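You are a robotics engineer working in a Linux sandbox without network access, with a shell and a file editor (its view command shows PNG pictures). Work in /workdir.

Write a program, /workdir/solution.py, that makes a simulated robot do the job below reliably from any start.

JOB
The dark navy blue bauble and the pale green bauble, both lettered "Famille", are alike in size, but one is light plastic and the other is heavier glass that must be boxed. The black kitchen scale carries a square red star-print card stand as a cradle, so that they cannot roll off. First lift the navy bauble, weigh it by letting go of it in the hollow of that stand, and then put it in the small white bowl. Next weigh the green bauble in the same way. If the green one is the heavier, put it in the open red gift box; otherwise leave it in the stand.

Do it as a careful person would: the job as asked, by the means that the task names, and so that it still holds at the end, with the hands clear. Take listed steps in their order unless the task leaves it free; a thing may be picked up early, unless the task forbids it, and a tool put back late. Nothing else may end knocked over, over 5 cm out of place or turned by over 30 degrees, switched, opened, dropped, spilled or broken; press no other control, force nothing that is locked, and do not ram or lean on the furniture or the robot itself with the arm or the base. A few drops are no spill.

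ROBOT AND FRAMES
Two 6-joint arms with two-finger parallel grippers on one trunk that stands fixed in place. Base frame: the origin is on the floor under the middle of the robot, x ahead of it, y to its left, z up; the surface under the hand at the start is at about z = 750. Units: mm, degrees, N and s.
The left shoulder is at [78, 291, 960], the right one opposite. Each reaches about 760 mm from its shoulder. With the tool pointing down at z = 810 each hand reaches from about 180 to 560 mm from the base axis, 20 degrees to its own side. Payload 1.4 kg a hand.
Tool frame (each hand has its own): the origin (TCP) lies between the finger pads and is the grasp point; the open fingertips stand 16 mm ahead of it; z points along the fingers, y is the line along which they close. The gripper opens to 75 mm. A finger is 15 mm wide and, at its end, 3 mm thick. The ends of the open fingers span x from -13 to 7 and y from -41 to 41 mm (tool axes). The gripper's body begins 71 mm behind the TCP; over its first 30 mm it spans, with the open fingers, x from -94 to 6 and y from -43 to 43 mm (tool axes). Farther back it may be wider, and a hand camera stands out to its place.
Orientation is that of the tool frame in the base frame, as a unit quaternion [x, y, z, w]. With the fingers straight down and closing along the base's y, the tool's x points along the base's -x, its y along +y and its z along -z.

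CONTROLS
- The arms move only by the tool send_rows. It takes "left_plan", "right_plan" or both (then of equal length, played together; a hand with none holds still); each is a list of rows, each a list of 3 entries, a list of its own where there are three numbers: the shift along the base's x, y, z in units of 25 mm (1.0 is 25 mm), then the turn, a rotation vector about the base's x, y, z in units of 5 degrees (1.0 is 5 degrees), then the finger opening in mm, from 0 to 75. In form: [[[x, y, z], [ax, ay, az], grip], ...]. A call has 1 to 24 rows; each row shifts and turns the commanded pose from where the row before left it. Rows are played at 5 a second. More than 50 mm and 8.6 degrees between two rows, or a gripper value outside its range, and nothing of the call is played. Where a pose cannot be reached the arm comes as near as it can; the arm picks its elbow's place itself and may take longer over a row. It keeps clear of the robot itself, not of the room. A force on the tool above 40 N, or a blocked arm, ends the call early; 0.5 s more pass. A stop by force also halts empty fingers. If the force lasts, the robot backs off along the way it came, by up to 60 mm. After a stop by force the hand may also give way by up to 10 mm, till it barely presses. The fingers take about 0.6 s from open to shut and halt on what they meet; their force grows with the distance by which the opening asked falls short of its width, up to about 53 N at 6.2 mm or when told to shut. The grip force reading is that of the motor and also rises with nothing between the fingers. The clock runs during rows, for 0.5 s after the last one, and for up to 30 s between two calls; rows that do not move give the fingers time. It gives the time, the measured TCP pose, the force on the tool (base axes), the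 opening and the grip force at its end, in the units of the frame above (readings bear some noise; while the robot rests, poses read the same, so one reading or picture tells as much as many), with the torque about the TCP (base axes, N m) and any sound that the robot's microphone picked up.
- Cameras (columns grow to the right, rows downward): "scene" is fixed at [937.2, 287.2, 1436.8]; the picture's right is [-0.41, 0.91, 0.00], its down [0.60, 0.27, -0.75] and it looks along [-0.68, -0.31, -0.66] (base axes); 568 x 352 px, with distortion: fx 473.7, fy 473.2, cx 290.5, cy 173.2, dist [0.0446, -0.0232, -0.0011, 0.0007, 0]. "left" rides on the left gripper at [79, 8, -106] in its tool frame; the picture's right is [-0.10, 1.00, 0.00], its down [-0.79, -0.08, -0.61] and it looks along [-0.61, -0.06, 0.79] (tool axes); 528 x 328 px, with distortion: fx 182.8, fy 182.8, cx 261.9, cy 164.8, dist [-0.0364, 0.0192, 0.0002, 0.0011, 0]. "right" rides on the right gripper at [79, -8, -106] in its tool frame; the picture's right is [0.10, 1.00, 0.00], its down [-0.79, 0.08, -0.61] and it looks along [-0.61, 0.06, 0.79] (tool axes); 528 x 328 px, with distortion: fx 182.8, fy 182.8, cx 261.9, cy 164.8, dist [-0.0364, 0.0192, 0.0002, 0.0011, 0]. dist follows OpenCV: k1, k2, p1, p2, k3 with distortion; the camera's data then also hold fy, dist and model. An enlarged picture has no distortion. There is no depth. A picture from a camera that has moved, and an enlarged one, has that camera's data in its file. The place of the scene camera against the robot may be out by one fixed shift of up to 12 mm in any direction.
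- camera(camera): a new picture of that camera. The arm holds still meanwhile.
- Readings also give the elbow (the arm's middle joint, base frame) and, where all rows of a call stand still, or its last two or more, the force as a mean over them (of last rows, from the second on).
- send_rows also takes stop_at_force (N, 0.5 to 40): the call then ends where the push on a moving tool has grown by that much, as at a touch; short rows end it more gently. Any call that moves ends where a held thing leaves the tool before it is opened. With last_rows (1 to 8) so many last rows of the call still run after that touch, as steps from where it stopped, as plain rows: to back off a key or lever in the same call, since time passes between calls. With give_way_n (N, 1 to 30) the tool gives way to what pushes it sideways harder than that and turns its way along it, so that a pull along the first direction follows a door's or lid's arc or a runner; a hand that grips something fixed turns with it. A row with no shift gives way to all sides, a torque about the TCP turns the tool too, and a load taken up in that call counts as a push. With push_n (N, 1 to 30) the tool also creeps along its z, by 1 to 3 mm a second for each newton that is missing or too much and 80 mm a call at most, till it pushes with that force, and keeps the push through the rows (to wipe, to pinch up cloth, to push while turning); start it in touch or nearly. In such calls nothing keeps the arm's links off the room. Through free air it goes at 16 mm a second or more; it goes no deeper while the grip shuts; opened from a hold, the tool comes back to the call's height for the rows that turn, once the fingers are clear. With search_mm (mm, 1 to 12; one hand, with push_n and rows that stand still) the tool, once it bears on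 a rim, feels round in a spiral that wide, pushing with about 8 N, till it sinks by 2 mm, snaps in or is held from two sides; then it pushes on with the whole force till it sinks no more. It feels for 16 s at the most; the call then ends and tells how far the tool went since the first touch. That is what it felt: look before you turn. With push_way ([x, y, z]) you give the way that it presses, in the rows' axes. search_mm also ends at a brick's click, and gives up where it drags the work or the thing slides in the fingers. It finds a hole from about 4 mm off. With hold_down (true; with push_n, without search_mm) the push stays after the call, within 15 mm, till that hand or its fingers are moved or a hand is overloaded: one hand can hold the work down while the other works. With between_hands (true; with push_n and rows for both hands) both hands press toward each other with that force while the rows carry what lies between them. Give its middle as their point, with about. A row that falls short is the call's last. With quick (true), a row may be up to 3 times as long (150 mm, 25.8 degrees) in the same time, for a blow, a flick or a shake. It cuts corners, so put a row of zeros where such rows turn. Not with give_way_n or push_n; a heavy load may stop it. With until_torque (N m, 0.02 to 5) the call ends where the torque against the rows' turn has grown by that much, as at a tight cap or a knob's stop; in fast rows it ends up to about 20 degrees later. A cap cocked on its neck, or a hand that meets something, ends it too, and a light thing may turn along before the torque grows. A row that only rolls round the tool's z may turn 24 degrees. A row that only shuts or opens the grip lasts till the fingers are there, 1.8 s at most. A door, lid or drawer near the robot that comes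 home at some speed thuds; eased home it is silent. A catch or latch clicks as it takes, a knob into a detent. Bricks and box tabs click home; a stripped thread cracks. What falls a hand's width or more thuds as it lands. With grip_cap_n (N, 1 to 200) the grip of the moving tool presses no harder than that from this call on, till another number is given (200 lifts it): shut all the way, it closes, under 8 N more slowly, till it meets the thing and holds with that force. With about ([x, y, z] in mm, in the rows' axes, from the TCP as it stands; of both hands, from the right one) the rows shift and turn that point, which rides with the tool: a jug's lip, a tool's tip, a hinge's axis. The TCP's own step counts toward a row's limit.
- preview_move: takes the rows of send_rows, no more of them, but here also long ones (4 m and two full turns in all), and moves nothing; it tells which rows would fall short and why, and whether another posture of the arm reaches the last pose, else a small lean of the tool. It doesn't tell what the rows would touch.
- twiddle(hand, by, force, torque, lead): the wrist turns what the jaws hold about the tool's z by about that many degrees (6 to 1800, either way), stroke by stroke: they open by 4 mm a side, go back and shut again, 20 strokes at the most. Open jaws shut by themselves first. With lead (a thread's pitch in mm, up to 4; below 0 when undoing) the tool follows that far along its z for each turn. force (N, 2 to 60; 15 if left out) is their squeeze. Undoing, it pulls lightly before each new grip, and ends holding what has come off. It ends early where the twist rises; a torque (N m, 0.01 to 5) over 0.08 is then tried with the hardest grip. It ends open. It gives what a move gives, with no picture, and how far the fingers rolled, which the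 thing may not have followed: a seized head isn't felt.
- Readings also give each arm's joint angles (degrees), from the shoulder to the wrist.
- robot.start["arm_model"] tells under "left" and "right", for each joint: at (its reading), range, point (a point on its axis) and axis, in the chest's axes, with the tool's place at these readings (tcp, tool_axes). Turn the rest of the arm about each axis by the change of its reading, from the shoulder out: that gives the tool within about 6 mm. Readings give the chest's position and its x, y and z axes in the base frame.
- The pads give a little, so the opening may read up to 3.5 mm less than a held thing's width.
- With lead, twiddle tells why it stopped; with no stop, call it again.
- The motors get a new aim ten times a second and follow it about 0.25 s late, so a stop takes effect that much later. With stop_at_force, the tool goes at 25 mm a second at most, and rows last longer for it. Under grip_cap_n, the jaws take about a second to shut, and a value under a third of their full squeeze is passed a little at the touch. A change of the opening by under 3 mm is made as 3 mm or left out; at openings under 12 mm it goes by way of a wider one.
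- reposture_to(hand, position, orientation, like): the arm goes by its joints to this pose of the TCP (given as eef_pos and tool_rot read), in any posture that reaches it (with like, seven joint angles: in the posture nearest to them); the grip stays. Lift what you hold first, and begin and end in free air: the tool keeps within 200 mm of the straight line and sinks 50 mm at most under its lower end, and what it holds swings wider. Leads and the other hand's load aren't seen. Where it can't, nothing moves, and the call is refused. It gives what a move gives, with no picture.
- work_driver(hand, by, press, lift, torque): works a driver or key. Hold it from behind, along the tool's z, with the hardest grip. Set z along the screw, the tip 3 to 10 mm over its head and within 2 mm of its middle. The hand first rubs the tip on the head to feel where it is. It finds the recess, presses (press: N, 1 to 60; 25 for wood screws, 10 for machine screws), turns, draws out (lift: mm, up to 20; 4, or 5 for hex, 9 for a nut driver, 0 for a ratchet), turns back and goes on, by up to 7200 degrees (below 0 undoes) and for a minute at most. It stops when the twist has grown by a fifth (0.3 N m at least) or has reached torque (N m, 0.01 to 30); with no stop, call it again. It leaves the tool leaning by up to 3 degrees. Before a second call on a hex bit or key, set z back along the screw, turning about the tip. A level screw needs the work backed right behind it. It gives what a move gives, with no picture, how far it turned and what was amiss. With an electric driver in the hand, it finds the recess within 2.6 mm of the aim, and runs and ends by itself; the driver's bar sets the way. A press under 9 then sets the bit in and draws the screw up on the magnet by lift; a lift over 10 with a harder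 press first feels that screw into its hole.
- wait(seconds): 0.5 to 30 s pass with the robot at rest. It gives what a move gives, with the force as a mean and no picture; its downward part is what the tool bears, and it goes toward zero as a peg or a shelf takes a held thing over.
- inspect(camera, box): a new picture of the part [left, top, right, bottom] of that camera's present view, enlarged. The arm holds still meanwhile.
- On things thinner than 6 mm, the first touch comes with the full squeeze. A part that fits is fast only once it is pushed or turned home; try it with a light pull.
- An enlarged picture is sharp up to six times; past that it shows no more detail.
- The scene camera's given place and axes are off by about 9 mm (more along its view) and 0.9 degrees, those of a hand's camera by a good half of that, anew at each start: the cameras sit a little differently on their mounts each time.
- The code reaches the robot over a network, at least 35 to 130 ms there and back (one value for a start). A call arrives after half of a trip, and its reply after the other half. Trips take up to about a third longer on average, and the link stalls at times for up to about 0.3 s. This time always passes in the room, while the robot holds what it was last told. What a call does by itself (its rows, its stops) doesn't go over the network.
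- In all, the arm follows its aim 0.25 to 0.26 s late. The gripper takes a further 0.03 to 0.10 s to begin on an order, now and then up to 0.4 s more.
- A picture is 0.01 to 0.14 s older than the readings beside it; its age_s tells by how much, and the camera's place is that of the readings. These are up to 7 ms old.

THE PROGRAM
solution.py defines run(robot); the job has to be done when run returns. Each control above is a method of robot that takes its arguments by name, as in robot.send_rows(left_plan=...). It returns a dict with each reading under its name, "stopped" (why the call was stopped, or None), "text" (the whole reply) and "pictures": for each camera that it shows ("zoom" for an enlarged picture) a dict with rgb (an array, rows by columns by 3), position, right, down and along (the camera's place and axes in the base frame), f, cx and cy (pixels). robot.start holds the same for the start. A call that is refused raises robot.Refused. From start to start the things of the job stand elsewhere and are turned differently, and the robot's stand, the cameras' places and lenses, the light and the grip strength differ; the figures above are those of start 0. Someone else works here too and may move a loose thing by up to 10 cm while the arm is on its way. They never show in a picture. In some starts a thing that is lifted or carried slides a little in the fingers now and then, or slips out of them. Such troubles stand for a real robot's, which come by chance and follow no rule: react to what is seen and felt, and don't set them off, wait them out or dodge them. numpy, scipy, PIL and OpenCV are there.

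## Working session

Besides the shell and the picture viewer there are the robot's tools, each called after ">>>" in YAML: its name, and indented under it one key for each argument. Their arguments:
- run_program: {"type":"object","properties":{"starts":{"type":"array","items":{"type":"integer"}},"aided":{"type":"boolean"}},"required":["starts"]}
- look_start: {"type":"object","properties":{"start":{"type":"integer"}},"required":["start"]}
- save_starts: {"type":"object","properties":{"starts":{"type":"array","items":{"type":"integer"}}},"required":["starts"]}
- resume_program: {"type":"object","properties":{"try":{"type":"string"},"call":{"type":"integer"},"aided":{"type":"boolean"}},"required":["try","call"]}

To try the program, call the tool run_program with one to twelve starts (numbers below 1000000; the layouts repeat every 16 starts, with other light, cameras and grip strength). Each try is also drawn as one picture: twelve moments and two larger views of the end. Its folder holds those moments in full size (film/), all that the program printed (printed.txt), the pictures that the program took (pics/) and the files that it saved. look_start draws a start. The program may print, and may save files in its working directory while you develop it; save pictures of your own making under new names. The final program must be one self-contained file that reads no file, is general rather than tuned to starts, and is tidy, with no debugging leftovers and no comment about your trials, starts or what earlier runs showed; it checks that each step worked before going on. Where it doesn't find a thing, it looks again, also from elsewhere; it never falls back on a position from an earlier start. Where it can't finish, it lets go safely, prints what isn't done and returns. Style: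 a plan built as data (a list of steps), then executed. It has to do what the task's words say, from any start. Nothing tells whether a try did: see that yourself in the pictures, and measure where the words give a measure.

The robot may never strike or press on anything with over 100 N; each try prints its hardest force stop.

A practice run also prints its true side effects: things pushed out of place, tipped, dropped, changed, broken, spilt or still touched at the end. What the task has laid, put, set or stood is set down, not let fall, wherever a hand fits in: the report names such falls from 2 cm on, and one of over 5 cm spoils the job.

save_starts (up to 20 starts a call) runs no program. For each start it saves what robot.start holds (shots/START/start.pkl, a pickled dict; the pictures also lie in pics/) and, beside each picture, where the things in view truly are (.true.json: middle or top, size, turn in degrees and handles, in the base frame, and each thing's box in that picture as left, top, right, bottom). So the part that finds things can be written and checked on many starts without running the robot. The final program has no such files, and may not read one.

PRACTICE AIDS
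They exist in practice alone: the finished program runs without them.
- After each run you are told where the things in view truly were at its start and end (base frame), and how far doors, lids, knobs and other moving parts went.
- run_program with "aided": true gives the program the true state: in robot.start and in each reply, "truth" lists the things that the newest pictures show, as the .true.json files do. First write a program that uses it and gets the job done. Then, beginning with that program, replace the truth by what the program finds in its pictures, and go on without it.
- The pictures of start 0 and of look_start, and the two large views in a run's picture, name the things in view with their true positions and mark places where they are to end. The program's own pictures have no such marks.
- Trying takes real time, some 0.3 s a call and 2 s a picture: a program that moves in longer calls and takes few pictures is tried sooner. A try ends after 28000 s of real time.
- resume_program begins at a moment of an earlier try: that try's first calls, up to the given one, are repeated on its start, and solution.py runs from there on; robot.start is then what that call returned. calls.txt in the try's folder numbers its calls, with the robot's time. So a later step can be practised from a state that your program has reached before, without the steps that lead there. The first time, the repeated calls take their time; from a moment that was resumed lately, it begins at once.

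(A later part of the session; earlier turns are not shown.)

```bash
cd /workdir && sed -n 420,800p dev/sol.py
```

```text
    def likeness(self, view, centres, yaw):
        def share(layer, points):
            return view.share(layer, centres[:, None] + points @ yawed(yaw).T)

        lit = ramp(view.warm, -0.015, -0.05) * ramp(view.warm, -0.25, -0.18) * ramp(view.cool, 0.0, -0.025) \
            * ramp(view.light, -1.3, -0.9)
        margin = np.concatenate([lattice((-26, 26), (-7, 0, 7), [0]), lattice((-16, 0, 16), (-9, 9), [0])])
        around = np.concatenate([lattice((-37, 37), (-7, 7), [0]), lattice((-22, 0, 22), (-19, 19), [0])])
        return share(lit, margin) * share(ramp(view.light, -0.6, -1.1) * (1 - view.red), around)

    def outline(self, pose, eye):
        corners = pose.to_base(self.half * [[1, 1, 0], [-1, 1, 0], [-1, -1, 0], [1, -1, 0]])
        return joined([segment(a, b, a + b - 2 * pose.at, eye, 1.5) for a, b in zip(corners, np.roll(corners, 1, 0))])

    def edge(self, profiles, step):
        return np.maximum(-slope(profiles[..., 1], step), 0) / 25


class Fingers(Thing):
    """The fingers as their own hand's camera sees them; the origin is the TCP."""
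    BACK = np.array([0.0, 6.0, 12.0, 20.0, 30.0])
    THICK = np.array([2.8, 3.9, 4.9, 6.2, 8.6])
    FLARE = np.array([0.1, 0.5, 0.6, 1.3, 1.9])

    def __init__(self, gap):
        self.gap = gap

    def ridges(self, side):
        """The outer edge of the straight side and the inner edge of the slanted side."""
        z = 16 - self.BACK
        outer = np.column_stack([np.full(len(z), 6.5), side * (self.gap / 2 + self.THICK), z])
        inner = np.column_stack([-6.5 - self.BACK, side * (self.gap / 2 + self.FLARE), z])
        return outer, inner

    def outline(self, pose, eye):
        parts = []
        for side in (-1, 1):
            outer, inner = (pose.to_base(ridge) for ridge in self.ridges(side))
            outward = side * pose.axes[:, 1]
            for ridge, way in ((outer, outward), (inner, -outward)):
                parts += [segment(a, b, way, eye, 1.5) for a, b in zip(ridge, ridge[1:])]
            corner = pose.to_base([6.5, side * self.gap / 2, 16])
            parts.append(segment(corner, outer[0], pose.axes[:, 2], eye, 0.3))
            parts.append(segment(corner, inner[0], -outward, eye, 2.0))
        return joined(parts)

    def edge(self, profiles, step):
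        return np.maximum(slope(profiles, step).mean(2), 0) / 12


# ---------------------------------------------------------------- finding things

def edge_table(view, thing, pose, reach):
    """Edge strength (0 to 1) along the normals of the outline that is in sight."""
    points, normals = thing.outline(pose, view.eye)
    step = max(0.25, 0.5 * length(pose.at - view.eye) / view.picture["f"])
    offsets = np.arange(-int(reach / step), int(reach / step) + 1) * step
    profiles = view.read(view.rgb, points[:, None] + offsets[:, None] * normals[:, None])
    with np.errstate(invalid="ignore"):
        strength = thing.edge(profiles, step)
    seen = np.isfinite(strength[:, len(offsets) // 2])
    strength = np.nan_to_num(strength)
    strength = strength / (1 + strength)
    lever = np.cross(points - pose.at, normals) * np.radians(1)
    return strength[seen], offsets, np.hstack([normals, lever])[seen], seen.mean()


def fit(view, thing, start, reach=12.0, slack=25.0):
    """Lay the thing's outline on the picture's edges. Gives the pose and the share borne out."""
    random = np.random.default_rng(0)
    spread = np.maximum([slack] * 3 + list(thing.turns), 1e-3)
    change = np.zeros(6)

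    def posed():
        return Pose(start.at + change[:3], Rotation.from_rotvec(change[3:], degrees=True).as_matrix() @ start.axes)

    for span in (reach, reach / 2, 3.0, 3.0):
        strength, offsets, lines, in_sight = edge_table(view, thing, posed(), span + 3)
        if in_sight < 0.3:
            return start, 0.0
        rows, step = np.arange(len(lines)), offsets[1] - offsets[0]
        scatter = np.linalg.cholesky(np.linalg.inv(lines.T @ lines / len(lines) + np.diag((span / spread) ** 2 / 4)))
        best = np.zeros(6)
        for width in span * np.array([0.35, 0.25, 0.15, 0.1, 0.06, 0.04, 0.02]):
            table = gaussian_filter1d(strength, max(0.5 * width / step, 0.5), axis=1)
            trials = best + width * random.standard_normal((600, 6)) @ scatter.T
            columns = np.round((trials @ lines.T - offsets[0]) / step).astype(int)
            score = np.where((columns >= 0) & (columns < len(offsets)),
                             table[rows, np.clip(columns, 0, len(offsets) - 1)], 0).mean(1)
            score -= 0.003 * (((change + trials) / spread) ** 2).sum(1)
            best = trials[np.argsort(score)[-12:]].mean(0)
        change += best
    strength, offsets, _, _ = edge_table(view, thing, posed(), 4.0)
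    close = np.abs(offsets) <= max(0.8, offsets[1] - offsets[0])
    return posed(), float((strength[:, close].max(1) > 0.25).mean()) if len(strength) else 0.0


def search(view, thing, low, high):
    """Rough poses of the thing between two corners of the table, the likeliest first."""
    centres = lattice(*(np.arange(a, b, thing.spacing) for a, b in zip(low, high)), thing.heights)
    pixels = view.project(centres)
    centres = centres[((pixels >= 0) & (pixels < view.size)).all(1)]
    if not len(centres):
        return []
    scores = np.array([thing.likeness(view, centres, yaw) for yaw in thing.yaws])
    score, turn = scores.max(0), scores.argmax(0)
    found = []
    while len(found) < 3 and score.max() > 0:
        i = score.argmax()
        found.append((Pose(centres[i], yawed(thing.yaws[turn[i]])), score[i]))
        score[np.linalg.norm(centres - centres[i], axis=1) < 50] = 0
    return found


def identify(view, thing, low, high):
    """The thing's pose if it shows between two corners of the table, else None."""
    for rough, likeness in search(view, thing, low, high):
        if likeness >= thing.least_likeness:
            pose, support = fit(view, thing, fit(view, thing, rough, 14.0)[0], 5.0)
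            if support >= thing.least_support and length(pose.at - rough.at) < 60:
                return pose
    return None


NAVY, GREEN = NavyBauble("navy bauble"), GreenBauble("green bauble")
STAND, BOX, BOWL, DISPLAY = Stand(), GiftBox(), Bowl(), Display()


# ---------------------------------------------------------------- reading the scale

CHARACTERS = "0123456789g"
FONT = """
..+###+.. ...###... ..+###+.. ..+###+.. ....+##+. .#######. ..+###+.. +#######+ ..+###+.. ..+###+.. ..###++#+
.+#####+. .+####... .+######. .+######. ....###+. .###++++. .+#####+. +#######+ .###+###. .######+. .###+###+
.##+.+##. .#++##... .##+..##+ .##...##. ...+###+. .##...... .##+..#+. ......##. .##...##. +##..+##. .##...##+
.##...##. ...+##... .++...##+ ......##. ..+#+##+. .##...... .##...... .....+#+. .##...##. +##...##. +##...##+
+##...##+ ...+##... .....+##. .....+##. ..##.##+. .######.. +##.+++.. ....+##.. .##+.+##. +##...##+ +##...##+
+##...##+ ...+##... ....+##+. ...+###.. .+#+.##+. .#######. +######+. ....##+.. ..#####.. +##+.+##+ +##...##+
+##...##+ ...+##... ...+##+.. ...+###+. +#+..##+. .++..+##+ +##+.+##. ...+##... .+##+##+. .#######+ .##+.+##+
+##...##+ ...+##... ..+##+... ......##+ ##+.+##+. ......##+ +##...##+ ...##+... +##...##+ ..+#++##+ .+######+
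.##...##. ...+##... .+##+.... .++...##+ ######### ......##+ +##...##+ ...##.... +#+...##+ ......##. ..+++.##+
.##+.+##. ...+##... .##+..... +##...##+ +++++##++ +##..+##+ .##+..##. ..+##.... +##...##+ .##..+##. .++...##.
.+#####+. .#######+ +#######+ .#######. .....##+. .######+. .+#####+. ..+#+.... .###+###. .######+. .###+###.
..+###+.. +#######+ +#######+ ..+###+.. .....+#+. ..+###+.. ..+###+.. ..+#+.... ..+###+.. ..+###+.. ..+###+..
"""
GLYPHS = [cv2.resize(np.float32([[".+#".index(dot) for dot in row] for row in glyph]), (27, 36))
          for glyph in zip(*(line.split() for line in FONT.strip().splitlines()))]


def read_word(ink, columns):
    """The characters in these columns of the ink picture, with ? for each doubtful one."""
    rows = np.flatnonzero((ink[:, columns] > 0.5).sum(1) >= 4)
    if len(rows) < 30:
        return "?"
    height = rows[-1] - rows[0] + 1
    width = columns[-1] - columns[0] + 1 + 0.11 * height
    count = max(1, round(width / (0.78 * height)))
    word = ""
    for i in range(count):
        middle = ((columns[0] + columns[-1] + width * ((2 * i + 1) / count - 1)) / 2, (rows[0] + rows[-1]) / 2)
        cell = cv2.getRectSubPix(ink, (round(height * 33 / 36), round(height * 40 / 36)), middle)
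        cell = cv2.resize(cell, (33, 40), interpolation=cv2.INTER_AREA)
        scores = np.array([cv2.matchTemplate(cell, glyph, cv2.TM_CCOEFF_NORMED).max() for glyph in GLYPHS])
        second, best = np.sort(scores)[-2:]
        word += CHARACTERS[scores.argmax()] if best > 0.78 and best - second > 0.03 else "?"
    return word


def read_grams(view, display):
    """The grams that the display shows, or None where they cannot be made out."""
    xs, ys = np.arange(-28.5, 28.6, 0.25), np.arange(11.25, -11.3, -0.25)
    grey = view.read(view.rgb[..., 1], display.to_base(lattice(xs, ys, [0]))).reshape(len(xs), -1).T
    if not np.isfinite(grey).all():
        return None
    grey = cv2.GaussianBlur(np.pad(grey, 25, "edge"), (0, 0), 0.8)
    dark = cv2.morphologyEx(grey, cv2.MORPH_BLACKHAT, np.ones((25, 25), np.uint8))[25:-25, 25:-25]
    nearby = cv2.blur(cv2.dilate(dark, np.ones((15, 15), np.uint8)), (7, 7))
    for turns in (0, 2):
        ink = np.rot90(dark / np.maximum(nearby, 0.45 * dark.max() + 1), turns).astype(np.float32, order="C")
        columns = np.flatnonzero((ink > 0.5).sum(0) >= 4)
        if len(columns) > 1:
            number, unit_sign = (read_word(ink, word) for word in np.split(columns, [np.diff(columns).argmax() + 1]))
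            if re.fullmatch(r"\d+", number) and unit_sign == "g":
                return int(number)
    return None


# ---------------------------------------------------------------- the hands

OPEN, LOOSE, SNUG = 75.0, 66.0, 59.2            # openings: wide, just clear of a bauble, holding it
TOUCH, FIRM, GRIP_CAP = 1.5, 4.0, 10.0          # grip forces in N; much more would crack the glass
HOLD = np.array([-4.0, 0.0, 7.5])               # the middle of a held bauble, in the tool frame
CAMERA = np.array([79.0, 0.0, -106.0])          # in the tool frame, as is the wrist
WRIST = np.array([-44.0, 0.0, -166.0])
EASY_SPAN, FULL_SPAN = 478.0, 508.0             # shoulder to wrist; a straight arm is unsteady
MOUNT_CLEARANCE = 195.0                         # the least x at which a hand camera clears the robot's mount
LEAD = ([-10, -10, -12], [10, 10, 16])          # how far the command may lie off the tool
LIFT = 48.0
TILTS = range(14, 55, 2)
TURNS = (0, 15, -15, 30, -30, 45, -45, 60, -60, 90, -90, 120, -120, 150, -150)
WORK_BOX, FINGER_BOX = [88, 8, 440, 226], [150, 92, 378, 234]


def leaning(heading, tilt):
    """Tool axes: the fingers point down and `tilt` toward `heading`, and close along a level line."""
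    return Rotation.from_euler("ZY", [heading, -tilt], degrees=True).as_matrix() @ np.diag([-1.0, 1.0, -1.0])


def over(point, axes):
    """The tool's pose at travelling height from which its camera sees the point past the fingers."""
    ahead = point - 25 * axes[:, 0]
    return Pose(ahead + axes[:, 2] * min((TRAVEL_HEIGHT - ahead[2]) / axes[2, 2], -100.0), axes)


class Hand:
    def __init__(self, robot, side):
        self.robot, self.side = robot, side
        self.note(robot.start)
        pivot = robot.start["arm_model"][side]["point"][0]
        self.shoulder = np.add(robot.start["chest position"], [pivot[0], pivot[1], 0.0])
        self.home = Pose(self.shoulder * [1.0, 1.1, 1.0] + [220.0, 0.0, 20.0], leaning(0, 0))
        self.aim, self.opening = self.tool, OPEN
        self.white, self.eye_shift = white_of(robot.start["pictures"][side]), np.zeros(3)
        self.bauble, self.grasp, self.taken_at = None, HOLD, None

    def note(self, reply):
        axes = Rotation.from_quat(reply[f"{self.side}_tool_rot"]).as_matrix()
        self.tool = Pose(np.array(reply[f"{self.side}_eef_pos"], float), axes)
        self.gap, self.squeeze = reply[f"{self.side}_finger_gap"], reply[f"{self.side}_finger_force"]

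    @property
    def heading(self):
        return wrapped(bearing(self.aim.axes[:, 1]) - 90)

    @property
    def load(self):
        """The middle of the bauble in the fingers."""
        return self.tool.to_base(self.grasp)

    def stretch(self, point):
        return length((point - self.shoulder)[:2])

    def span(self, tool):
        """How far the wrist's first joint lies from the shoulder's hinge with the tool at this pose."""
        wrist = tool.to_base(WRIST) - self.shoulder
        outward = unit(wrist * [1, 1, 0])
        lean = unit((tool.axes[:, 2] @ outward) * outward + tool.axes[2, 2] * UP)
        return length(wrist - 74 * lean - 20 * outward)

    # moving

    def row(self, start, goal, part=1.0):
        turn = Rotation.from_matrix(goal.axes @ start.axes.T).as_rotvec(degrees=True)
        return [((goal.at - start.at) * part / 25).tolist(), (turn * part / 5).tolist(), self.opening]

    def send(self, rows, **options):
        for first in range(0, len(rows), 24):
            reply = self.robot.send_rows(**{f"{self.side}_plan": rows[first:first + 24]}, **options)
            self.note(reply)
            if reply["stopped"] or "short" in reply["text"]:
                self.aim = self.tool
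            if "crash" in reply["text"]:
                self.bauble = None
                raise Mishap("something was heard to break")
            if reply["stopped"]:
                break
        if self.bauble and self.squeeze < TOUCH:
            self.check_grasp()
        if reply["stopped"]:
            raise Setback(reply["stopped"])

    def move(self, goal, pace=20.0):
        """Command a straight way to the pose, easing in and out, at about `pace` mm a row."""
        start, self.aim = self.aim, goal
        shift, turn, _ = self.row(start, goal)
        count = int(max(length(shift) * 25 / pace, length(turn))) + 2
        parts = np.diff(-np.cos(np.linspace(0, np.pi, count + 1))) / 2
        self.send([self.row(start, goal, part) for part in (*parts, 0.0)])

    def glide(self, shift):
        """Shift the tool a short way, making up for the joints' friction as the readings show it."""
        start = self.tool.at
        legs = int(length(shift) / 16) + 1
        for leg in range(1, legs + 4):
            point = start + shift * min(leg / legs, 1)
            if leg > legs and length(point - self.tool.at) < 2.0:
                break
            self.move(Pose(point + np.clip(self.aim.at - self.tool.at, *LEAD), self.aim.axes), pace=8.0)

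    def fingers(self, opening):
        self.opening = opening
        self.send([self.row(self.aim, self.aim)] * 3, grip_cap_n=GRIP_CAP)

    def grip(self):
        """Close on the bauble between the fingers; tells whether they hold it.

        The fingers move in steps of 3 mm, and a whole step against the glass would crack it. So they
        are never told to shut: one step from just clear of the bauble has to land on it, and where
        it lands too lightly they open and come again.
        """
        for attempt in range(10):
            snug = SNUG - 0.05 * attempt
            self.fingers(snug + 8.2 + 0.5 * (attempt % 3 - 1))
            self.fingers(snug + 2.2)
            if self.squeeze > FIRM:
                return False
            self.fingers(snug)
            if self.squeeze > FIRM:
                return True
        return False

    def rise(self):
        """Come straight up out of the work and back to travelling height."""
        if self.bauble is None and self.opening <= SNUG:
            self.fingers(LOOSE)
        if self.tool.at[2] < TRAVEL_HEIGHT - 65:
            self.glide(LIFT * UP)
        if self.bauble is None:
            self.opening = OPEN
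        missing = TRAVEL_HEIGHT - self.aim.at[2]
        if missing > 1:
            self.move(self.aim.shifted(self.aim.axes[:, 2] * missing / self.aim.axes[2, 2]), pace=15.0)

    def travel(self, goal):
        self.rise()
        if length(goal.at - self.aim.at) > 1 or length(goal.axes - self.aim.axes) > 0.01:
            self.move(goal)

    def reaches(self, *poses):
        rows = [self.row(start, goal) for start, goal in zip((self.aim,) + poses, poses)]
        return "fall short" not in self.robot.preview_move(**{f"{self.side}_plan": rows})["text"]

    def posture(self, point, wanted, headings=None):
        """Tool axes for holding a bauble at the point, or None if it is out of reach.

        The best have little tilt (which keeps the camera high), a bent elbow and the wanted heading.
        """
        options = []
        for heading in headings or [wanted + turn for turn in TURNS]:
            for tilt in TILTS if abs(wrapped(heading - bearing(point - self.shoulder))) < 110 else ():
                axes = leaning(heading, tilt)
                holding = Pose(point - axes @ HOLD, axes)
                way = over(point, axes), holding, holding.shifted(LIFT * UP)
                span = max(map(self.span, way))
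                if span < FULL_SPAN and holding.to_base(CAMERA)[0] > MOUNT_CLEARANCE:
                    cost = tilt + 3 * max(tilt - 42, 0) + 0.6 * max(span - EASY_SPAN, 0)
                    options.append((cost + 0.4 * abs(wrapped(heading - wanted)), way))
        options.sort(key=lambda option: option[0])
        return next((way[1].axes for _, way in options[:30] if self.reaches(*way)), None)

    def look_over(self, place):
        """Bring the camera over the place, or as near to it as is easy."""
        reach = (place - self.shoulder) * [1, 1, 0]
        point = place - unit(reach) * max(0.0, length(reach) - 570)
        point[0] = max(point[0], MOUNT_CLEARANCE + 15)
        axes = self.posture(point, self.heading if self.bauble else bearing(reach))
        if axes is not None:
            self.travel(over(point, axes))
        return axes is not None

    # seeing

    def picture(self, box=None):
        if box is None:
            return self.robot.camera(camera=self.side)["pictures"][self.side]
        return self.robot.inspect(camera=self.side, box=box)["pictures"]["zoom"]

    def look(self, box=None, past_load=True):
        view = View(self.picture(box), self.white, self.tool.axes @ self.eye_shift)
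        view.hide_hand(self.tool, self.gap)
        if self.bauble and past_load:
            view.hide_bauble(self.load)
        return view

    def calibrate(self):
        """Find how the camera sits on its mount from where it sees the fingers."""
        best = 0.6
        for heading in (0, 25, -25):
            self.travel(Pose(self.home.at, leaning(heading, 0)))
            if heading == 0:
                self.white = white_of(self.picture())
```

```bash
cd /workdir && sed -n 800,1200p dev/sol.py; cat dev/debug.py; cat dev/brief.sh; cat dev/mk.sh
```

```text
                self.white = white_of(self.picture())
            fingers, support = fit(View(self.picture(FINGER_BOX), self.white), Fingers(self.gap), self.tool, 14.0, 10.0)
            if support > best:
                best, self.eye_shift = support, -self.tool.to_local(fingers.at)
            if support > 0.85:
                break

    def check_grasp(self):
        """Measure where the bauble sits in the fingers now; it is gone if neither seen nor felt."""
        view = self.look(FINGER_BOX, past_load=False)
        pose, support = fit(view, self.bauble, Pose(self.load, np.eye(3)), 9.0, 10.0)
        grasp = self.tool.to_local(pose.at)
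        if support > 0.93 and abs(grasp[1]) < 3.5 and length(grasp - HOLD) < 20:
            self.grasp = grasp
        elif self.squeeze < TOUCH:
            lost, self.bauble = self.bauble, None
            raise Setback(f"the {lost.name} has left the fingers")


# ---------------------------------------------------------------- the job

PICK_STAGES = (55.0, 22.0, 0.0)
SWEEP = lattice((300, 450, 590), (-220, -60, 100, 280), [TABLE + 45])
READING_SPOTS = lattice((-40, -80, 0), (0, -50, 50), [0])
ATTEMPTS = 6


class Job:
    def __init__(self, robot):
        self.robot = robot
        self.hands = [Hand(robot, "right"), Hand(robot, "left")]
        self.white = white_of(robot.start["pictures"]["scene"])
        self.seen = {}          # where each thing was last seen
        self.headings = {}      # the heading at which the fingers should clear each bauble's cap
        self.lying_in = {}      # the holder that each bauble was last seen in
        self.grams = {}

    # finding

    def use(self, hand):
        """Get the other hand out of this one's way."""
        for other in self.hands:
            if other is not hand:
                other.travel(other.home)
        return hand

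    def hand_for(self, *points):
        """The hand that holds a bauble, else the right one unless the left is much nearer."""
        right, left = self.hands
        for hand in self.hands:
            if hand.bauble:
                return hand
        right_stretch, left_stretch = (max(hand.stretch(point) for point in points) for hand in self.hands)
        return self.use(left if left_stretch < right_stretch - 100 else right)

    def survey(self, thing):
        """Rough places of the thing as the scene camera sees it, the likeliest first."""
        self.use(None)
        view = View(self.robot.camera(camera="scene")["pictures"]["scene"], self.white)
        ranked = [(likeness * (0.2 + fit(view, thing, pose, slack=10.0)[1]), pose.at)
                  for pose, likeness in search(view, thing, *WORK_AREA) if likeness > thing.least_likeness / 2]
        return [place for _, place in sorted(ranked, key=lambda entry: -entry[0])]

    def places(self, thing):
        """Places to look for the thing at: where it was, where the scene camera sees it, everywhere."""
        if thing in self.seen:
            yield self.seen[thing].at
        yield from self.survey(thing)
        yield from SWEEP

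    def spot(self, hand, thing, place):
        """Look for the thing around a place with the hand's camera."""
        low, high = np.clip([place[:2] - 150, place[:2] + 150], *WORK_AREA)
        view = hand.look()
        pose = identify(view, thing, low, high)
        if pose:
            view = hand.look(view.box_around(pose.at, thing.extent))
            pose, support = fit(view, thing, pose, 6.0)
            if support >= thing.least_support and thing.shows(view, pose):
                self.seen[thing] = pose
                return pose
        return None

    def find(self, thing, *also_reach):
        for place in self.places(thing):
            hand = self.hand_for(place, *also_reach)
            if hand.look_over(place) and self.spot(hand, thing, place):
                return self.seen[thing]
        raise Setback(f"the {thing.name} is nowhere to be seen")

    def track(self, hand, thing):
        """Measure the thing afresh from close by."""
        view, last = hand.look(WORK_BOX), self.seen[thing]
        pose, support = fit(view, thing, last, 9.0)
        if support < thing.least_support or length(pose.at - last.at) > 25 or not thing.shows(view, pose):
            raise Setback(f"the {thing.name} is not where it was")
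        self.seen[thing] = pose
        return pose

    def line_up(self, hand, thing, posture):
        """Hover over the thing in the posture for working at it, following it if it has been moved."""
        for _ in range(4):
            pose = self.seen[thing]
            axes = posture(pose)
            if axes is None:
                return False
            hand.travel(over(pose.at, axes))
            if not self.spot(hand, thing, pose.at):
                break
            if length(self.seen[thing].at - pose.at) < 18:
                return True
        raise Setback(f"the {thing.name} is not where it was")

    def close_in(self, hand, thing, stages, way):
        """Go through the stages, looking after each move; way(pose, stage) is the shift still to make."""
        for stage in stages:
            for _ in range(4):
                hand.glide(way(self.seen[thing], stage))
                if hand.bauble and stage >= thing.clear_view:
                    hand.check_grasp()
                miss = length(way(self.track(hand, thing), stage))
                if miss < (3.0 if stage == stages[-1] else 5.0):
                    break
            if miss > 7:
                raise Setback(f"the hand cannot be lined up with the {thing.name}")

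    # handling

    def take(self, hand, bauble):
        wanted = self.headings.get(bauble, bearing(self.seen[bauble].at - hand.shoulder))
        if not self.line_up(hand, bauble, lambda pose: hand.posture(pose.at, wanted)):
            raise Setback(f"the {bauble.name} is out of reach")
        self.close_in(hand, bauble, PICK_STAGES,
                      lambda pose, stage: pose.at - hand.tool.to_base(HOLD + stage * UP))
        self.lying_in.pop(bauble, None)
        if hand.grip():
            hand.bauble, hand.grasp, hand.taken_at = bauble, HOLD, hand.tool
            hand.check_grasp()
        if hand.bauble is None or (np.abs(hand.grasp - HOLD) > [6.5, 4, 5.5]).any():
            hand.bauble = None
            hand.fingers(OPEN)
            self.headings[bauble] = hand.heading + (45 if hand.heading < wanted + 20 else -90)
            raise Setback(f"the fingers did not close well on the {bauble.name}")
        del self.seen[bauble]
        hand.rise()
        hand.check_grasp()

    def lay(self, hand, holder):
        """Lay the held bauble in the holder; False if that is out of this hand's reach."""
        def posture(pose):
            return hand.posture(pose.to_base(holder.release * UP), hand.heading, holder.headings(pose))

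        def way(pose, stage):
            return yawed(pose.yaw) @ (stage * UP - pose.to_local(hand.load))

        self.find(holder)
        if not self.line_up(hand, holder, posture):
            return False
        self.close_in(hand, holder, holder.stages, way)
        hand.glide(way(self.seen[holder], max(holder.release, holder.deepest + (hand.load - hand.tool.at)[2])))
        bauble, hand.bauble = hand.bauble, None
        self.seen[bauble], self.headings[bauble] = Pose(hand.load, np.eye(3)), hand.heading
        hand.fingers(holder.opening)
        hand.travel(over(self.seen[holder].at, hand.aim.axes))
        if not self.sees_in(hand, bauble, holder):
            raise Setback(f"the {bauble.name} does not lie in the {holder.name}")
        return True

    def sees_in(self, hand, bauble, holder):
        """Whether the hand's camera shows the bauble lying in the holder."""
        self.lying_in.pop(bauble, None)
        view, pose = hand.look(WORK_BOX), self.seen[holder]
        span = np.arange(-36, 37, 4)
        centres = pose.to_base(lattice(span, span, [holder.rest]))
        likeness = bauble.likeness(view, centres, 0.0)
        if likeness.max() < bauble.least_likeness:
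            return False
        rough = Pose(centres[likeness.argmax()], np.eye(3))
        exact, support = fit(view, bauble, rough, 8.0, 10.0)
        self.seen[bauble] = exact if support > 0.8 else rough
        view.hide_bauble(self.seen[bauble].at)
        exact, support = fit(view, holder, pose, 10.0, 10.0)
        if support > holder.least_support and length(exact.at - pose.at) < 25:
            self.seen[holder] = exact
        if holder.contains(self.seen[holder], self.seen[bauble].at):
            self.lying_in[bauble] = holder
        return bauble in self.lying_in

    # the steps of the plan

    def prepare(self):
        for hand in self.hands:
            hand.calibrate()
        for thing in (STAND, BOWL, BOX):
            for place in self.survey(thing)[:1]:
                self.seen[thing] = Pose(place, np.eye(3))

    def put(self, bauble, holder):
        """Bring the bauble from wherever it is into the holder."""
        if not any(hand.bauble for hand in self.hands):
            goal = next(self.places(holder))
            place = self.find(bauble, goal).at
            if holder in self.seen and holder.contains(self.seen[holder], place):
                self.lying_in[bauble] = holder
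                return
            self.take(self.hand_for(place, goal), bauble)
        hand = self.hand_for()
        if not self.lay(hand, holder):
            if holder is not STAND and STAND not in self.lying_in.values():
                self.lay(hand, STAND)
            raise Setback(f"the {holder.name} is out of the {hand.side} hand's reach")

    def confirm(self, bauble, holder):
        """Make sure that the bauble lies in the holder, and put it there again if it does not."""
        place = self.seen[holder].at
        hand = self.hand_for(place)
        if hand.bauble or not (hand.look_over(place) and self.sees_in(hand, bauble, holder)):
            self.put(bauble, holder)

    def weigh(self, bauble):
        """Read the scale with the bauble alone on it, until two readings in a row agree."""
        if self.lying_in.get(bauble) is not STAND:
            self.put(bauble, STAND)
        stand = self.seen[STAND].at
        hand = min(self.hands, key=lambda each: length(each.tool.at - stand))
        last = None
        for offset in READING_SPOTS:
            if not hand.look_over(stand + offset + 30 * UP):
                continue
            view = hand.look()
            display = identify(view, DISPLAY, stand[:2] - 160, stand[:2] + 160)
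            for _ in range(3 if display else 0):
                hand.note(self.robot.wait(seconds=0.8))
                close = hand.look(view.box_around(display.at, DISPLAY.extent))
                grams = read_grams(close, fit(close, DISPLAY, display, 5.0, 10.0)[0])
                if grams and grams == last:
                    self.grams[bauble] = grams
                    print(f"With the {bauble.name} the scale shows {grams} g.")
                    return
                last = grams
        self.lying_in.pop(bauble)
        raise Setback("the scale's display cannot be read")

    def clear_hands(self):
        """Put back whatever is still held, and take both hands home."""
        for hand in self.hands:
            if hand.bauble:
                hand.travel(over(hand.taken_at.at, hand.taken_at.axes))
                hand.glide(hand.taken_at.at + 4 * UP - hand.tool.at)
                hand.bauble = None
                hand.fingers(OPEN)
        self.use(None)

    def green_is_heavier(self):
        return self.grams[GREEN] > self.grams[NAVY]

    def green_is_not_heavier(self):
        return not self.green_is_heavier()


@dataclass(frozen=True)
class Step:
    words: str
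    action: Callable
    things: tuple = ()
    only_if: Callable = None


CLEAR_HANDS = Step("take the hands clear", Job.clear_hands)
PLAN = [
    Step("get the hands and their cameras ready", Job.prepare),
    Step("lay the navy bauble in the stand", Job.put, (NAVY, STAND)),
    Step("weigh the navy bauble", Job.weigh, (NAVY,)),
    Step("put the navy bauble in the bowl", Job.put, (NAVY, BOWL)),
    Step("lay the green bauble in the stand", Job.put, (GREEN, STAND)),
    Step("weigh the green bauble", Job.weigh, (GREEN,)),
    Step("put the green bauble in the box", Job.put, (GREEN, BOX), Job.green_is_heavier),
    Step("see that the green bauble is in the stand", Job.confirm, (GREEN, STAND), Job.green_is_not_heavier),
    Step("see that the navy bauble is in the bowl", Job.confirm, (NAVY, BOWL)),
    CLEAR_HANDS,
]


def perform(job, step):
    """Carry out one step, trying again after a setback. Tells whether it was done."""
    for _ in range(ATTEMPTS):
        try:
            step.action(job, *step.things)
            return True
        except (Setback, job.robot.Refused) as setback:
            print(f"Setback while trying to {step.words}: {setback}.")
        except Mishap as mishap:
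            print(f"Giving up while trying to {step.words}: {mishap}.")
            break
    return False


def run(robot):
    job = Job(robot)
    for number, step in enumerate(PLAN):
        if step.only_if and not step.only_if(job):
            continue
        if not perform(job, step):
            perform(job, CLEAR_HANDS)
            print("Not done: " + "; ".join(later.words for later in PLAN[number:-1] or [step]) + ".")
            return
        print(f"Done: {step.words}.")


# ======== DEV ONLY ========
import pickle as _pk, traceback as _tb
np.set_printoptions(precision=1, suppress=True, linewidth=200)
_S = dict(n=0, truth=None, t=0, log=[], calls=0, maxf=0)
class _Robot:
    def __init__(s, r): s._r = r; s.start = r.start; s.Refused = r.Refused
    def __getattr__(s, name):
        def f(**k):
            r = getattr(s._r, name)(**k); _S['calls'] += 1
            if r.get('truth') is not None and r.get('pictures'):
                t = r['truth']; _S['truth'] = t['things'] if isinstance(t, dict) else t
            if 'time_s' in r: _S['t'] = r['time_s']
            h = [l for l in r['text'].split('\n') if 'heard' in l or (name != 'preview_move' and 'short' in l)]
            if r['stopped'] or h: print('   !!', _S['calls'], _S['t'], r['stopped'], h)
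            return r
        return f
def _true(thing, near):
    if not _S['truth']: return None
    nm = {STAND: 'star-print card stand', BOX: 'gift box', BOWL: 'weighing bowl'}.get(thing, 'bauble')
    c = [np.array(t['centre']) + (0 if nm == 'bauble' else t['size'][2] / 2 * UP) for t in _S['truth'] if t['name'] == nm and 'centre' in t]
    return min(c, key=lambda p: length(p - near)) if c else None
_fit = fit
def fit(view, thing, start, reach=12.0, slack=25.0):
    pose, sup = _fit(view, thing, start, reach, slack)
    _S['last'] = (view, thing, start, pose, sup)
    _S['log'].append(dict(call=_S['calls'], pic=view.picture, eye=view.eye, hidden=np.packbits(view.hidden), thing=getattr(thing, 'name', 'fingers'),
                          start=(start.at, start.axes), pose=(pose.at, pose.axes), sup=sup, reach=reach, slack=slack, pts=view.project(thing.outline(pose, view.eye)[0]), white=view.picture['rgb'].reshape(-1,3).mean(0)/view.rgb.reshape(-1,3).mean(0)))
    return pose, sup
def _wrap(cls, name, show):
    old = getattr(cls, name)
    def f(self, *a, **k):
        try: r = old(self, *a, **k)
        except Setback:
            if name == 'track': print('     track failed', _S['calls'], _S['last'][3].at, _S['last'][4])
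            raise
        show(self, r, *a); return r
    setattr(cls, name, f)
def _seen(word):
    def show(job, pose, hand, thing, *a):
        if pose is None: print(f'   [{_S["calls"]}] {word} {thing.name}: none near', a); return
        s = f'   [{_S["calls"]} {_S["t"]}] {word} {hand.side[0]} {thing.name[:9]} {pose.at} sup {_S["last"][4]:.2f}'
        t = _true(thing, pose.at)
        if isinstance(thing, Bauble): s += f' tool {hand.tool.to_local(pose.at)} true {t}'
        elif hand.bauble:
            s += f' off {yawed(pose.yaw) @ pose.to_local(hand.load)}'
            if t is not None: s += f' true {_true(hand.bauble, hand.load) - t} at {t}'
        print(s)
    return show
_wrap(Job, 'spot', _seen('spot')); _wrap(Job, 'track', _seen('track'))
_wrap(Job, 'survey', lambda j, r, t: print('   survey', t.name, *r))
_wrap(Job, 'sees_in', lambda j, r, h, b, o: print('   sees_in', r, j.seen[o].to_local(j.seen[b].at) if b in j.seen else None))
_wrap(Hand, 'check_grasp', lambda h, r: print(f'     grasp {h.grasp} fit {h.tool.to_local(_S["last"][3].at)} sup {_S["last"][4]:.2f} gap {h.gap} ff {h.squeeze}'))
_wrap(Hand, 'calibrate', lambda h, r: print('   calib', h.side, h.eye_shift, round(_S['last'][4], 2), h.white.round(2).tolist()))
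_wrap(Hand, 'posture', lambda h, r, p, *a: print('   posture', h.side, p, None if r is None else (round(wrapped(bearing(r[:, 1]) - 90)), round(np.degrees(np.arccos(-r[2, 2]))))))
_wrap(Hand, 'fingers', lambda h, r, o: print(f'       fingers {o:.1f} -> {h.gap}/{h.squeeze}', end='\n' if h.squeeze > 4 or o > 68.5 or o in (62.5, 67.0) else ''))
_glide = Hand.glide
def _g(self, shift):
    goal = self.tool.at + shift; tr = []; old = self.note
    def note(r): old(r); tr.append(self.tool.at - goal)
    self.note = note
    try: _glide(self, shift)
    finally:
        del self.note; print('       glide', shift, '->', *[str(np.round(t).astype(int)).replace('  ', ' ') for t in tr], 'lead', self.aim.at - self.tool.at)
Hand.glide = _g
_run = run
def run(robot):
    try: _run(_Robot(robot))
    except Exception: print(_tb.format_exc())
    finally:
        for e in _S['log']:
            if isinstance(e['pic']['rgb'], np.ndarray): e['pic']['rgb'] = cv2.imencode('.png', e['pic']['rgb'])[1].tobytes()
        _pk.dump(_S['log'], open('fits.pkl', 'wb'))
        print(' ' * 4000)
#!/bin/sh
# brief.sh runprefix : the lines that matter
for d in /workdir/runs/$1*; do echo "== $(basename $d)"; grep -E "!!|Setback|Giving|Not done|shows|sees_in False|failed|none near|Traceback|Error" $d/printed.txt | cut -c1-200 | head -${2:-14}; done
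#!/bin/sh
# mk.sh dev|final
cd /workdir
if [ "$1" = dev ]; then cat dev/sol.py dev/debug.py > solution.py; else cp dev/sol.py solution.py; fi
python -c "import ast;ast.parse(open('solution.py').read())"
```

```bash
cd /workdir && ls runs | tail -50 | tr '\n' ' '; echo; grep -n "fingers" runs/024_start10/printed.txt | cut -c1-400; sed -n 85,100p runs/024_start10/calls.txt | cut -c1-260
```

```text
002_start0 003_start0 004_start0 005_start1 005_start10 005_start14 005_start3 006_start0 007_start0 008_start0 009_start0 010_start0 011_start14 012_start10 012_start14 012_start3 012_start7 013_start3 014_start3 015_start3 016_start3 017_start3 018_start3 019_start3 020_start3 021_start3 022_start3 023_start3 024_start10 024_start14 024_start3 024_start7 
18:       fingers 66.9 -> 65.9/0.0       fingers 61.4 -> 62.0/0.0       fingers 59.2 -> 59.3/6.5
35:       fingers 75.0 -> 74.9/0.0
52:       fingers 66.9 -> 65.9/0.0       fingers 61.4 -> 63.2/0.2       fingers 59.2 -> 59.7/3.9       fingers 67.4 -> 67.5/0.1       fingers 61.4 -> 61.6/0.1       fingers 59.2 -> 58.9/56.0
67:       fingers 67.0 -> 66.7/0.0
86:       fingers 66.9 -> 65.9/0.0       fingers 61.4 -> 62.0/0.0       fingers 59.2 -> 59.3/7.0
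103:       fingers 75.0 -> 74.9/0.1
122:       fingers 66.9 -> 65.9/0.1       fingers 61.4 -> 62.0/0.0       fingers 59.2 -> 59.3/7.1
138:       fingers 62.5 -> 62.0/0.0
85 82.7 s send_rows
86 84.3 s send_rows
87 85.8 s send_rows
88 85.9 s inspect
89 87.3 s send_rows
90 88.7 s send_rows
91 90.0 s send_rows
92 90.1 s inspect
93 91.5 s send_rows
94 92.9 s send_rows
95 93.0 s inspect
96 94.9 s send_rows
97 96.2 s send_rows
98 97.4 s send_rows
99 98.8 s send_rows
100 100.1 s send_rows
```

```bash
cd /workdir && for n in 013 014 015 016 017 018 019 020 021 022 023; do for d in runs/${n}*; do echo "== $d"; grep -v "^ *$" $d/printed.txt | head -12 | cut -c1-330; done; done
```

```text
== runs/013_start3
start 167.0 gap 74.8 ff 0.1 F [-5.5, -4.2, 0.8] pos [540.9, -50.8, 801.4] None []
shut 169.8 gap 43.5 ff 0.0 F [-4.5, -1.5, 0.7] pos [540.3, -43.1, 801.6] stopped in row 1 (right hand): the held thing left the tool; the commanded pose is now the measured one ['heard: crash']
wait 170.9 gap 35.1 ff 4.3 F [0.7, 1.0, 0.2] pos [542.9, -39.9, 803.0] None []
wait 172.0 gap 35.1 ff 5.3 F [0.8, 0.9, -0.5] pos [542.9, -39.9, 803.0] None []
wait 173.1 gap 35.1 ff 5.2 F [-0.3, 1.0, 0.8] pos [542.9, -39.9, 803.0] None []
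wait 174.2 gap 35.1 ff 4.8 F [-0.1, 1.6, 0.0] pos [542.9, -39.9, 803.1] None []
wait 175.3 gap 35.1 ff 4.5 F [0.4, 0.4, -0.5] pos [542.9, -39.9, 803.1] None []
again 176.6 gap 35.1 ff 4.3 F [0.7, -0.4, 0.5] pos [542.9, -39.9, 803.1] None []
again 177.8 gap 35.1 ff 4.6 F [0.3, 0.9, 0.8] pos [542.9, -39.9, 803.1] None []
again 179.0 gap 35.1 ff 4.3 F [0.5, 1.1, 0.3] pos [542.8, -39.9, 803.1] None []
== runs/014_start3
start 167.0 gap 74.8 ff 0.1 F [-5.5, -4.2, 0.8] pos [540.9, -50.8, 801.4] None []
to 71 168.4 gap 70.8 ff 0.1 F [-3.4, -0.5, 0.8] pos [543.3, -49.3, 802.4] None []
to 67.5 169.6 gap 67.0 ff 0.1 F [-1.1, -0.1, 1.0] pos [543.4, -49.5, 802.4] None []
to 64 170.8 gap 62.9 ff 0.2 F [-0.9, -0.2, 0.3] pos [543.6, -49.1, 802.7] None []
to 61 172.1 gap 59.4 ff 3.6 F [-4.2, -2.1, 0.4] pos [543.2, -48.9, 802.6] None []
to 58 173.6 gap 59.2 ff 5.4 F [-4.5, -2.9, 0.3] pos [543.3, -49.1, 802.6] None []
to 55 175.0 gap 59.2 ff 5.6 F [-6.3, -2.0, 0.8] pos [543.3, -49.1, 802.6] None []
to 50 176.2 gap 59.2 ff 5.5 F [-4.9, -1.7, 0.5] pos [543.3, -49.1, 802.6] None []
to 0 177.4 gap 59.2 ff 5.0 F [-4.6, -2.1, -0.8] pos [543.4, -49.1, 802.6] None []
wait 179.0 gap 59.2 ff 5.2 F [-5.0, -2.6, 1.1] pos [543.4, -49.1, 802.6] None []
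== runs/015_start3
steps 169.8 gap 54.2 ff 0.0 F [0.2, -0.3, 0.8] pos [542.8, -49.2, 801.6] stopped in row 7 (right hand): the held thing left the tool; the commanded pose is now the measured one ['heard: crash, thud, thud, thud, thud']
cap 9 171.2 gap 50.2 ff 0.0 F [0.3, 0.3, -0.1] pos [542.8, -49.0, 801.5] None ['heard: thud, thud, thud, thud']
cap 11 172.6 gap 50.2 ff 0.0 F [0.8, 0.2, 0.4] pos [542.8, -49.0, 801.5] None []
cap 13 174.0 gap 50.2 ff 0.0 F [0.0, 1.1, 0.2] pos [542.8, -49.1, 801.5] None []
cap 16 175.4 gap 50.2 ff 0.1 F [-0.4, 0.9, 0.5] pos [542.8, -49.1, 801.5] None []
cap 19 176.8 gap 50.2 ff 0.1 F [-0.2, 0.3, -0.4] pos [542.8, -49.1, 801.5] None []
cap 22 178.3 gap 50.2 ff 0.1 F [-1.3, -0.2, -0.1] pos [542.8, -49.1, 801.5] None []
cap 26 179.7 gap 50.2 ff 0.1 F [0.8, -0.4, 0.0] pos [542.8, -49.1, 801.5] None []
cap 30 181.1 gap 50.2 ff 0.0 F [-0.2, 0.1, -0.2] pos [542.8, -49.1, 801.5] None []
cap 36 182.5 gap 50.2 ff 0.0 F [0.1, -0.3, -1.1] pos [542.8, -49.1, 801.5] None []
cap 44 183.9 gap 50.2 ff 0.0 F [-0.2, -0.3, -0.7] pos [542.8, -49.1, 801.5] None []
cap 53 185.3 gap 50.2 ff 0.1 F [-0.5, -0.2, 0.2] pos [542.8, -49.1, 801.5] None []
== runs/016_start3
to 71 168.2 gap 70.8 ff 0.0 F [-3.0, -1.9, 1.4] pos [543.2, -49.2, 802.4] None []
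to 67.5 169.5 gap 67.0 ff 0.0 F [-1.4, 0.1, 0.4] pos [543.3, -49.4, 802.3] None []
to 64 170.7 gap 62.9 ff 0.0 F [-0.7, -0.3, 1.0] pos [543.5, -49.0, 802.6] None []
to 61 171.9 gap 60.0 ff 0.3 F [-5.0, -1.9, 0.9] pos [543.1, -48.8, 802.5] None []
to 58 173.1 gap 59.2 ff 7.1 F [-0.8, 0.9, 1.7] pos [543.1, -48.4, 802.4] None []
cap 9 174.5 gap 59.2 ff 6.7 F [-0.1, 1.1, 0.8] pos [543.1, -48.5, 802.4] None []
cap 11 175.9 gap 59.2 ff 7.0 F [0.4, 0.1, 1.1] pos [543.1, -48.5, 802.4] None []
cap 13 177.3 gap 58.9 ff 10.0 F [-5.5, -2.4, 0.4] pos [543.4, -49.2, 802.5] None []
cap 15 178.8 gap 58.9 ff 10.7 F [-5.5, -3.5, 1.0] pos [543.4, -49.2, 802.5] None []
cap 17 180.4 gap 58.9 ff 16.8 F [-2.6, -1.5, 1.4] pos [543.4, -49.0, 802.5] None []
cap 19 181.8 gap 58.9 ff 16.9 F [-2.9, -1.6, 1.2] pos [543.4, -49.0, 802.5] None []
cap 22 183.0 gap 49.0 ff 0.1 F [-4.4, -2.7, 0.6] pos [542.4, -47.3, 800.6] stopped in row 2 (right hand): the held thing left the tool; the commanded pose is now the measured one ['heard: crash, thud']
== runs/017_start3
70{'grip_cap_n': 200}->69.9/0.0  66->65.8/0.0  62->61.8/0.0  70->69.9/0.1  63->62.9/0.0  69->69.0/0.0  67->65.8/0.0  66->65.8/0.2  65->65.8/0.1  64->62.9/0.1  68->67.9/0.1  
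63.5->63.8/0.0  60.5->60.9/0.2  
63.5->63.8/0.0  60->60.0/0.2  
63.5->64.1/0.0  59.5->59.4/3.2  
63.5->63.5/0.1  59->59.4/5.1  
63.5->63.5/0.0  58.5->59.2/5.4  
63.5->63.2/0.1  58.2->59.2/6.1  
66{'grip_cap_n': 200}->66.4/0.0  62.2->62.3/0.0  59->58.9/13.2  0{'grip_cap_n': 7}->59.2/6.9  
66{'grip_cap_n': 200}->66.1/0.1  62.2->62.1/0.1  59->58.9/13.1  0{'grip_cap_n': 7}->59.2/7.3  
66{'grip_cap_n': 200}->66.1/0.0  62.2->62.1/0.1  59->58.9/13.4  0{'grip_cap_n': 7}->59.2/7.1  
66{'grip_cap_n': 200}->66.1/0.0  62.2->62.1/0.0  59->58.9/13.7  0{'grip_cap_n': 7}->59.2/8.0  
66{'grip_cap_n': 200}->66.1/0.1  62.2->62.1/0.1  59->59.7/2.3  0{'grip_cap_n': 7}->59.2/6.8  
== runs/018_start3
from touch, shut under cap
59->59.4/3.1  0c7->59.2/5.0  w 59.2/4.6  
59->58.9/12.8  0c7->59.2/6.6  w 59.2/7.8  
59->59.4/2.7  0c7->59.2/4.4  w 59.2/4.3  
59->58.9/12.6  0c7->59.2/7.8  w 59.2/6.9  
59->59.4/2.4  0c7->59.2/4.5  w 59.2/4.7  
from 64, shut under cap
0c7->59.2/5.6  w 59.2/4.8  
0c7->58.9/9.7  w 58.9/10.2  
0c7->59.2/7.1  w 59.2/7.2  
0c7->58.6/9.1  w 58.6/9.9  
0c7->58.9/7.2  w 58.9/6.9  
== runs/019_start3
still  from 63.5:  [59.6] 0 0 0 0  [59.2] 1 1 0 0  [58.8] 3 13 2 13  [58.4] 3 5 6 57 58.6
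still  from 65:  [59.6] 1 0 0 0  [59.2] 0 0 0 0  [58.8] 3 2 12 3  [58.4] 5 13 3 5 58.9
still  from 67:  [59.6] 0 0 0 0  [59.2] 2 1 0 0  [58.8] 3 1 12 3  [58.4] 4 13 3 4 58.9
moving from 63.5:  [59.6] 0 0 0 0  [59.2] 2 1 1 0  [58.8] 3 1 12 2  [58.4] 5 58 3 5 58.9
moving from 65:  [59.6] 0 0 0 0  [59.2] 2 0 1 0  [58.8] 3 1 12 2  [58.4] 4 13 3 6 58.9
moving from 67:  [59.6] 0 0 0 0  [59.2] 2 1 1 0  [58.8] 3 1 13 3  [58.4] 5 13 3 4 58.9
== runs/020_start3
cap 7 from 75: 2.5s 58.9/7 | 2.2s 58.6/11 | 2.2s 58.6/10 | 2.6s 58.9/7 | 2.8s 58.6/7 | 2.8s 58.6/11 | 3.5s 58.6/9 | 3.6s 58.6/11 | 
cap 7 from 73.5: 2.5s 58.6/7 | 2.0s 58.9/6 | 2.4s 58.6/7 | 2.4s 58.6/6 | 2.6s 58.6/6 | 2.9s 58.6/6 | 3.2s 58.6/7 | 3.6s 58.6/6 | 
cap 4 from 75: 1.8s 58.3/22 | 2.8s 58.6/6 | 2.7s 58.6/7 | 2.6s 58.6/7 | 2.6s 58.6/7 | 3.0s 58.6/7 | 3.2s 59.2/2 | 3.8s 58.6/6 | 
cap 4 from 73.5: 1.9s 58.6/6 | 2.0s 58.6/6 | 2.7s 58.6/7 | 2.4s 58.6/6 | 2.6s 58.6/6 | 2.8s 59.2/2 | 3.2s 58.6/6 | 3.7s 58.6/6 | 
cap 2 from 75: 2.5s 58.6/7 | 2.0s 59.2/2 | 2.9s 58.6/6 | 2.4s 59.2/2 | 2.8s 58.6/7 | 3.1s 58.6/6 | 3.2s 58.6/6 | 3.7s 59.2/2 | 
cap 2 from 73.5: 2.3s 58.6/6 | 2.1s 59.2/3 | 2.0s 58.9/4 | 2.4s 58.9/5 | 2.6s 58.9/6 | 2.8s 59.2/2 | 3.3s 58.9/6 | 3.6s 58.9/6 | 
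cap 1 from 75: 1.9s 59.2/2 | 2.7s 58.9/6 | 2.2s 59.2/2 | 2.4s 58.9/6 | 2.7s 59.2/3 | 2.8s 58.9/6 | 3.4s 58.9/6 | 3.6s 59.2/2 | 
cap 1 from 73.5: 1.8s 58.9/4 | 2.5s 58.9/6 | 2.2s 59.2/2 | 2.5s 58.9/6 | 3.1s 58.9/6 | 3.8s 58.9/5 | 3.8s 58.9/5 | 3.6s 59.2/2 | 
== runs/021_start3
from 66: 66.1 1.3s 58.9/11 | 65.8 1.3s 58.9/7 | 66.1 0.9s 58.6/13 | 65.8 1.1s 58.6/10 | 65.8 1.0s 58.6/11 | 65.8 1.0s 58.6/11 | 65.5 1.7s 58.6/7 | 65.5 1.8s 58.6/7 | 65.5 1.9s 58.6/7 | 65.5 1.9s 58.6/7 | 
from 65.3: 65.5 1.3s 58.6/7 | 65.5 0.8s 58.6/14 | 65.5 1.3s 58.6/7 | 65.5 1.0s 58.3/10 | 65.5 1.1s 58.3/23 | 65.5 1.2s 58.3/23 | 65.5 1.2s 58.3/11 | 65.5 1.2s 58.3/11 | 65.5 1.9s 58.6/7 | 65.5 1.9s 58.6/7 | 
from 64.6: 64.4 1.3s 58.6/7 | 64.4 0.8s 58.6/6 | 64.4 1.3s 58.6/6 | 64.4 1.0s 58.6/6 | 64.4 1.0s 58.6/6 | 64.4 1.0s 58.6/6 | 64.4 1.9s 58.6/7 | 64.4 1.7s 58.6/7 | 64.4 1.5s 58.6/6 | 64.4 1.4s 58.6/6 | 
from 64: 63.5 0.8s 58.6/6 | 63.5 1.3s 58.6/6 | 63.5 0.8s 58.6/6 | 63.5 1.0s 58.3/10 | 64.4 1.1s 58.3/23 | 64.4 1.0s 58.6/6 | 63.5 1.2s 58.3/11 | 64.4 1.8s 58.6/7 | 64.4 1.5s 58.6/6 | 63.5 1.5s 58.3/11 | 
from 75: 75.1 1.3s 58.9/8 | 75.1 0.8s 65.2/0 | 75.1 1.0s 62.9/0 | 75.1 1.0s 62.1/0 | 75.1 1.2s 60.0/0 | 75.1 1.2s 60.0/0 | 74.5 1.4s 58.6/10 | 75.1 1.4s 58.6/8 | 75.1 1.6s 58.6/8 | 74.5 1.7s 58.3/14 | 75.1 1.8s 58.6/9 | 75.1 1.8s 58.3/8 | 
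== runs/022_start3
cap0 200 from 64.4: BROKE at 0 {}
== runs/023_start3
asked 59.6 cap0 200 from 64.4: 63.8>60.0/0 64.1>60.0/0 64.1>60.0/0 64.1>60.9/0 64.1>60.0/0 64.1>60.0/1 64.1>60.0/0 64.1>60.0/0 
asked 59.6 cap0 200 from 61.4: 60.9>60.9/0 60.9>60.9/0 60.9>60.9/0 60.9>60.9/0 60.9>60.9/0 60.9>60.9/0 60.9>60.9/0 60.9>60.9/0 
asked 59.6 cap0 10 from 64.4: 64.1>61.2/0 64.1>60.0/0 64.1>60.0/0 64.1>60.9/0 64.1>60.0/0 64.1>60.9/0 66.1>59.4/3 63.5>59.7/1 
asked 59.6 cap0 10 from 61.4: 60.6>60.6/0 60.6>60.6/0 60.6>60.6/0 60.6>60.6/0 60.6>60.6/0 60.6>60.6/0 60.6>60.6/0 60.6>60.6/0 
asked 59.2 cap0 200 from 64.4: 64.7>59.4/4 64.4>60.3/0 64.4>60.3/0 64.4>60.3/0 64.4>60.3/0 64.4>59.2/5 64.4>60.3/0 64.4>59.2/6 
asked 59.2 cap0 200 from 61.4: 61.2>59.2/6 61.2>59.2/6 61.2>59.2/6 61.2>59.2/6 61.2>59.2/6 61.2>59.2/6 61.2>59.2/6 61.2>59.2/6 
asked 59.2 cap0 10 from 64.4: 63.2>59.7/3 65.5>58.9/13 64.1>59.2/8 64.1>60.3/0 64.1>60.0/0 66.1>59.7/2 65.5>59.4/5 63.5>58.9/13 
asked 59.2 cap0 10 from 61.4: 62.9>59.4/3 62.6>58.9/13 60.9>60.9/0 62.9>59.4/4 61.5>59.2/5 61.2>59.2/5 61.2>59.2/6 60.3>60.3/0 
```

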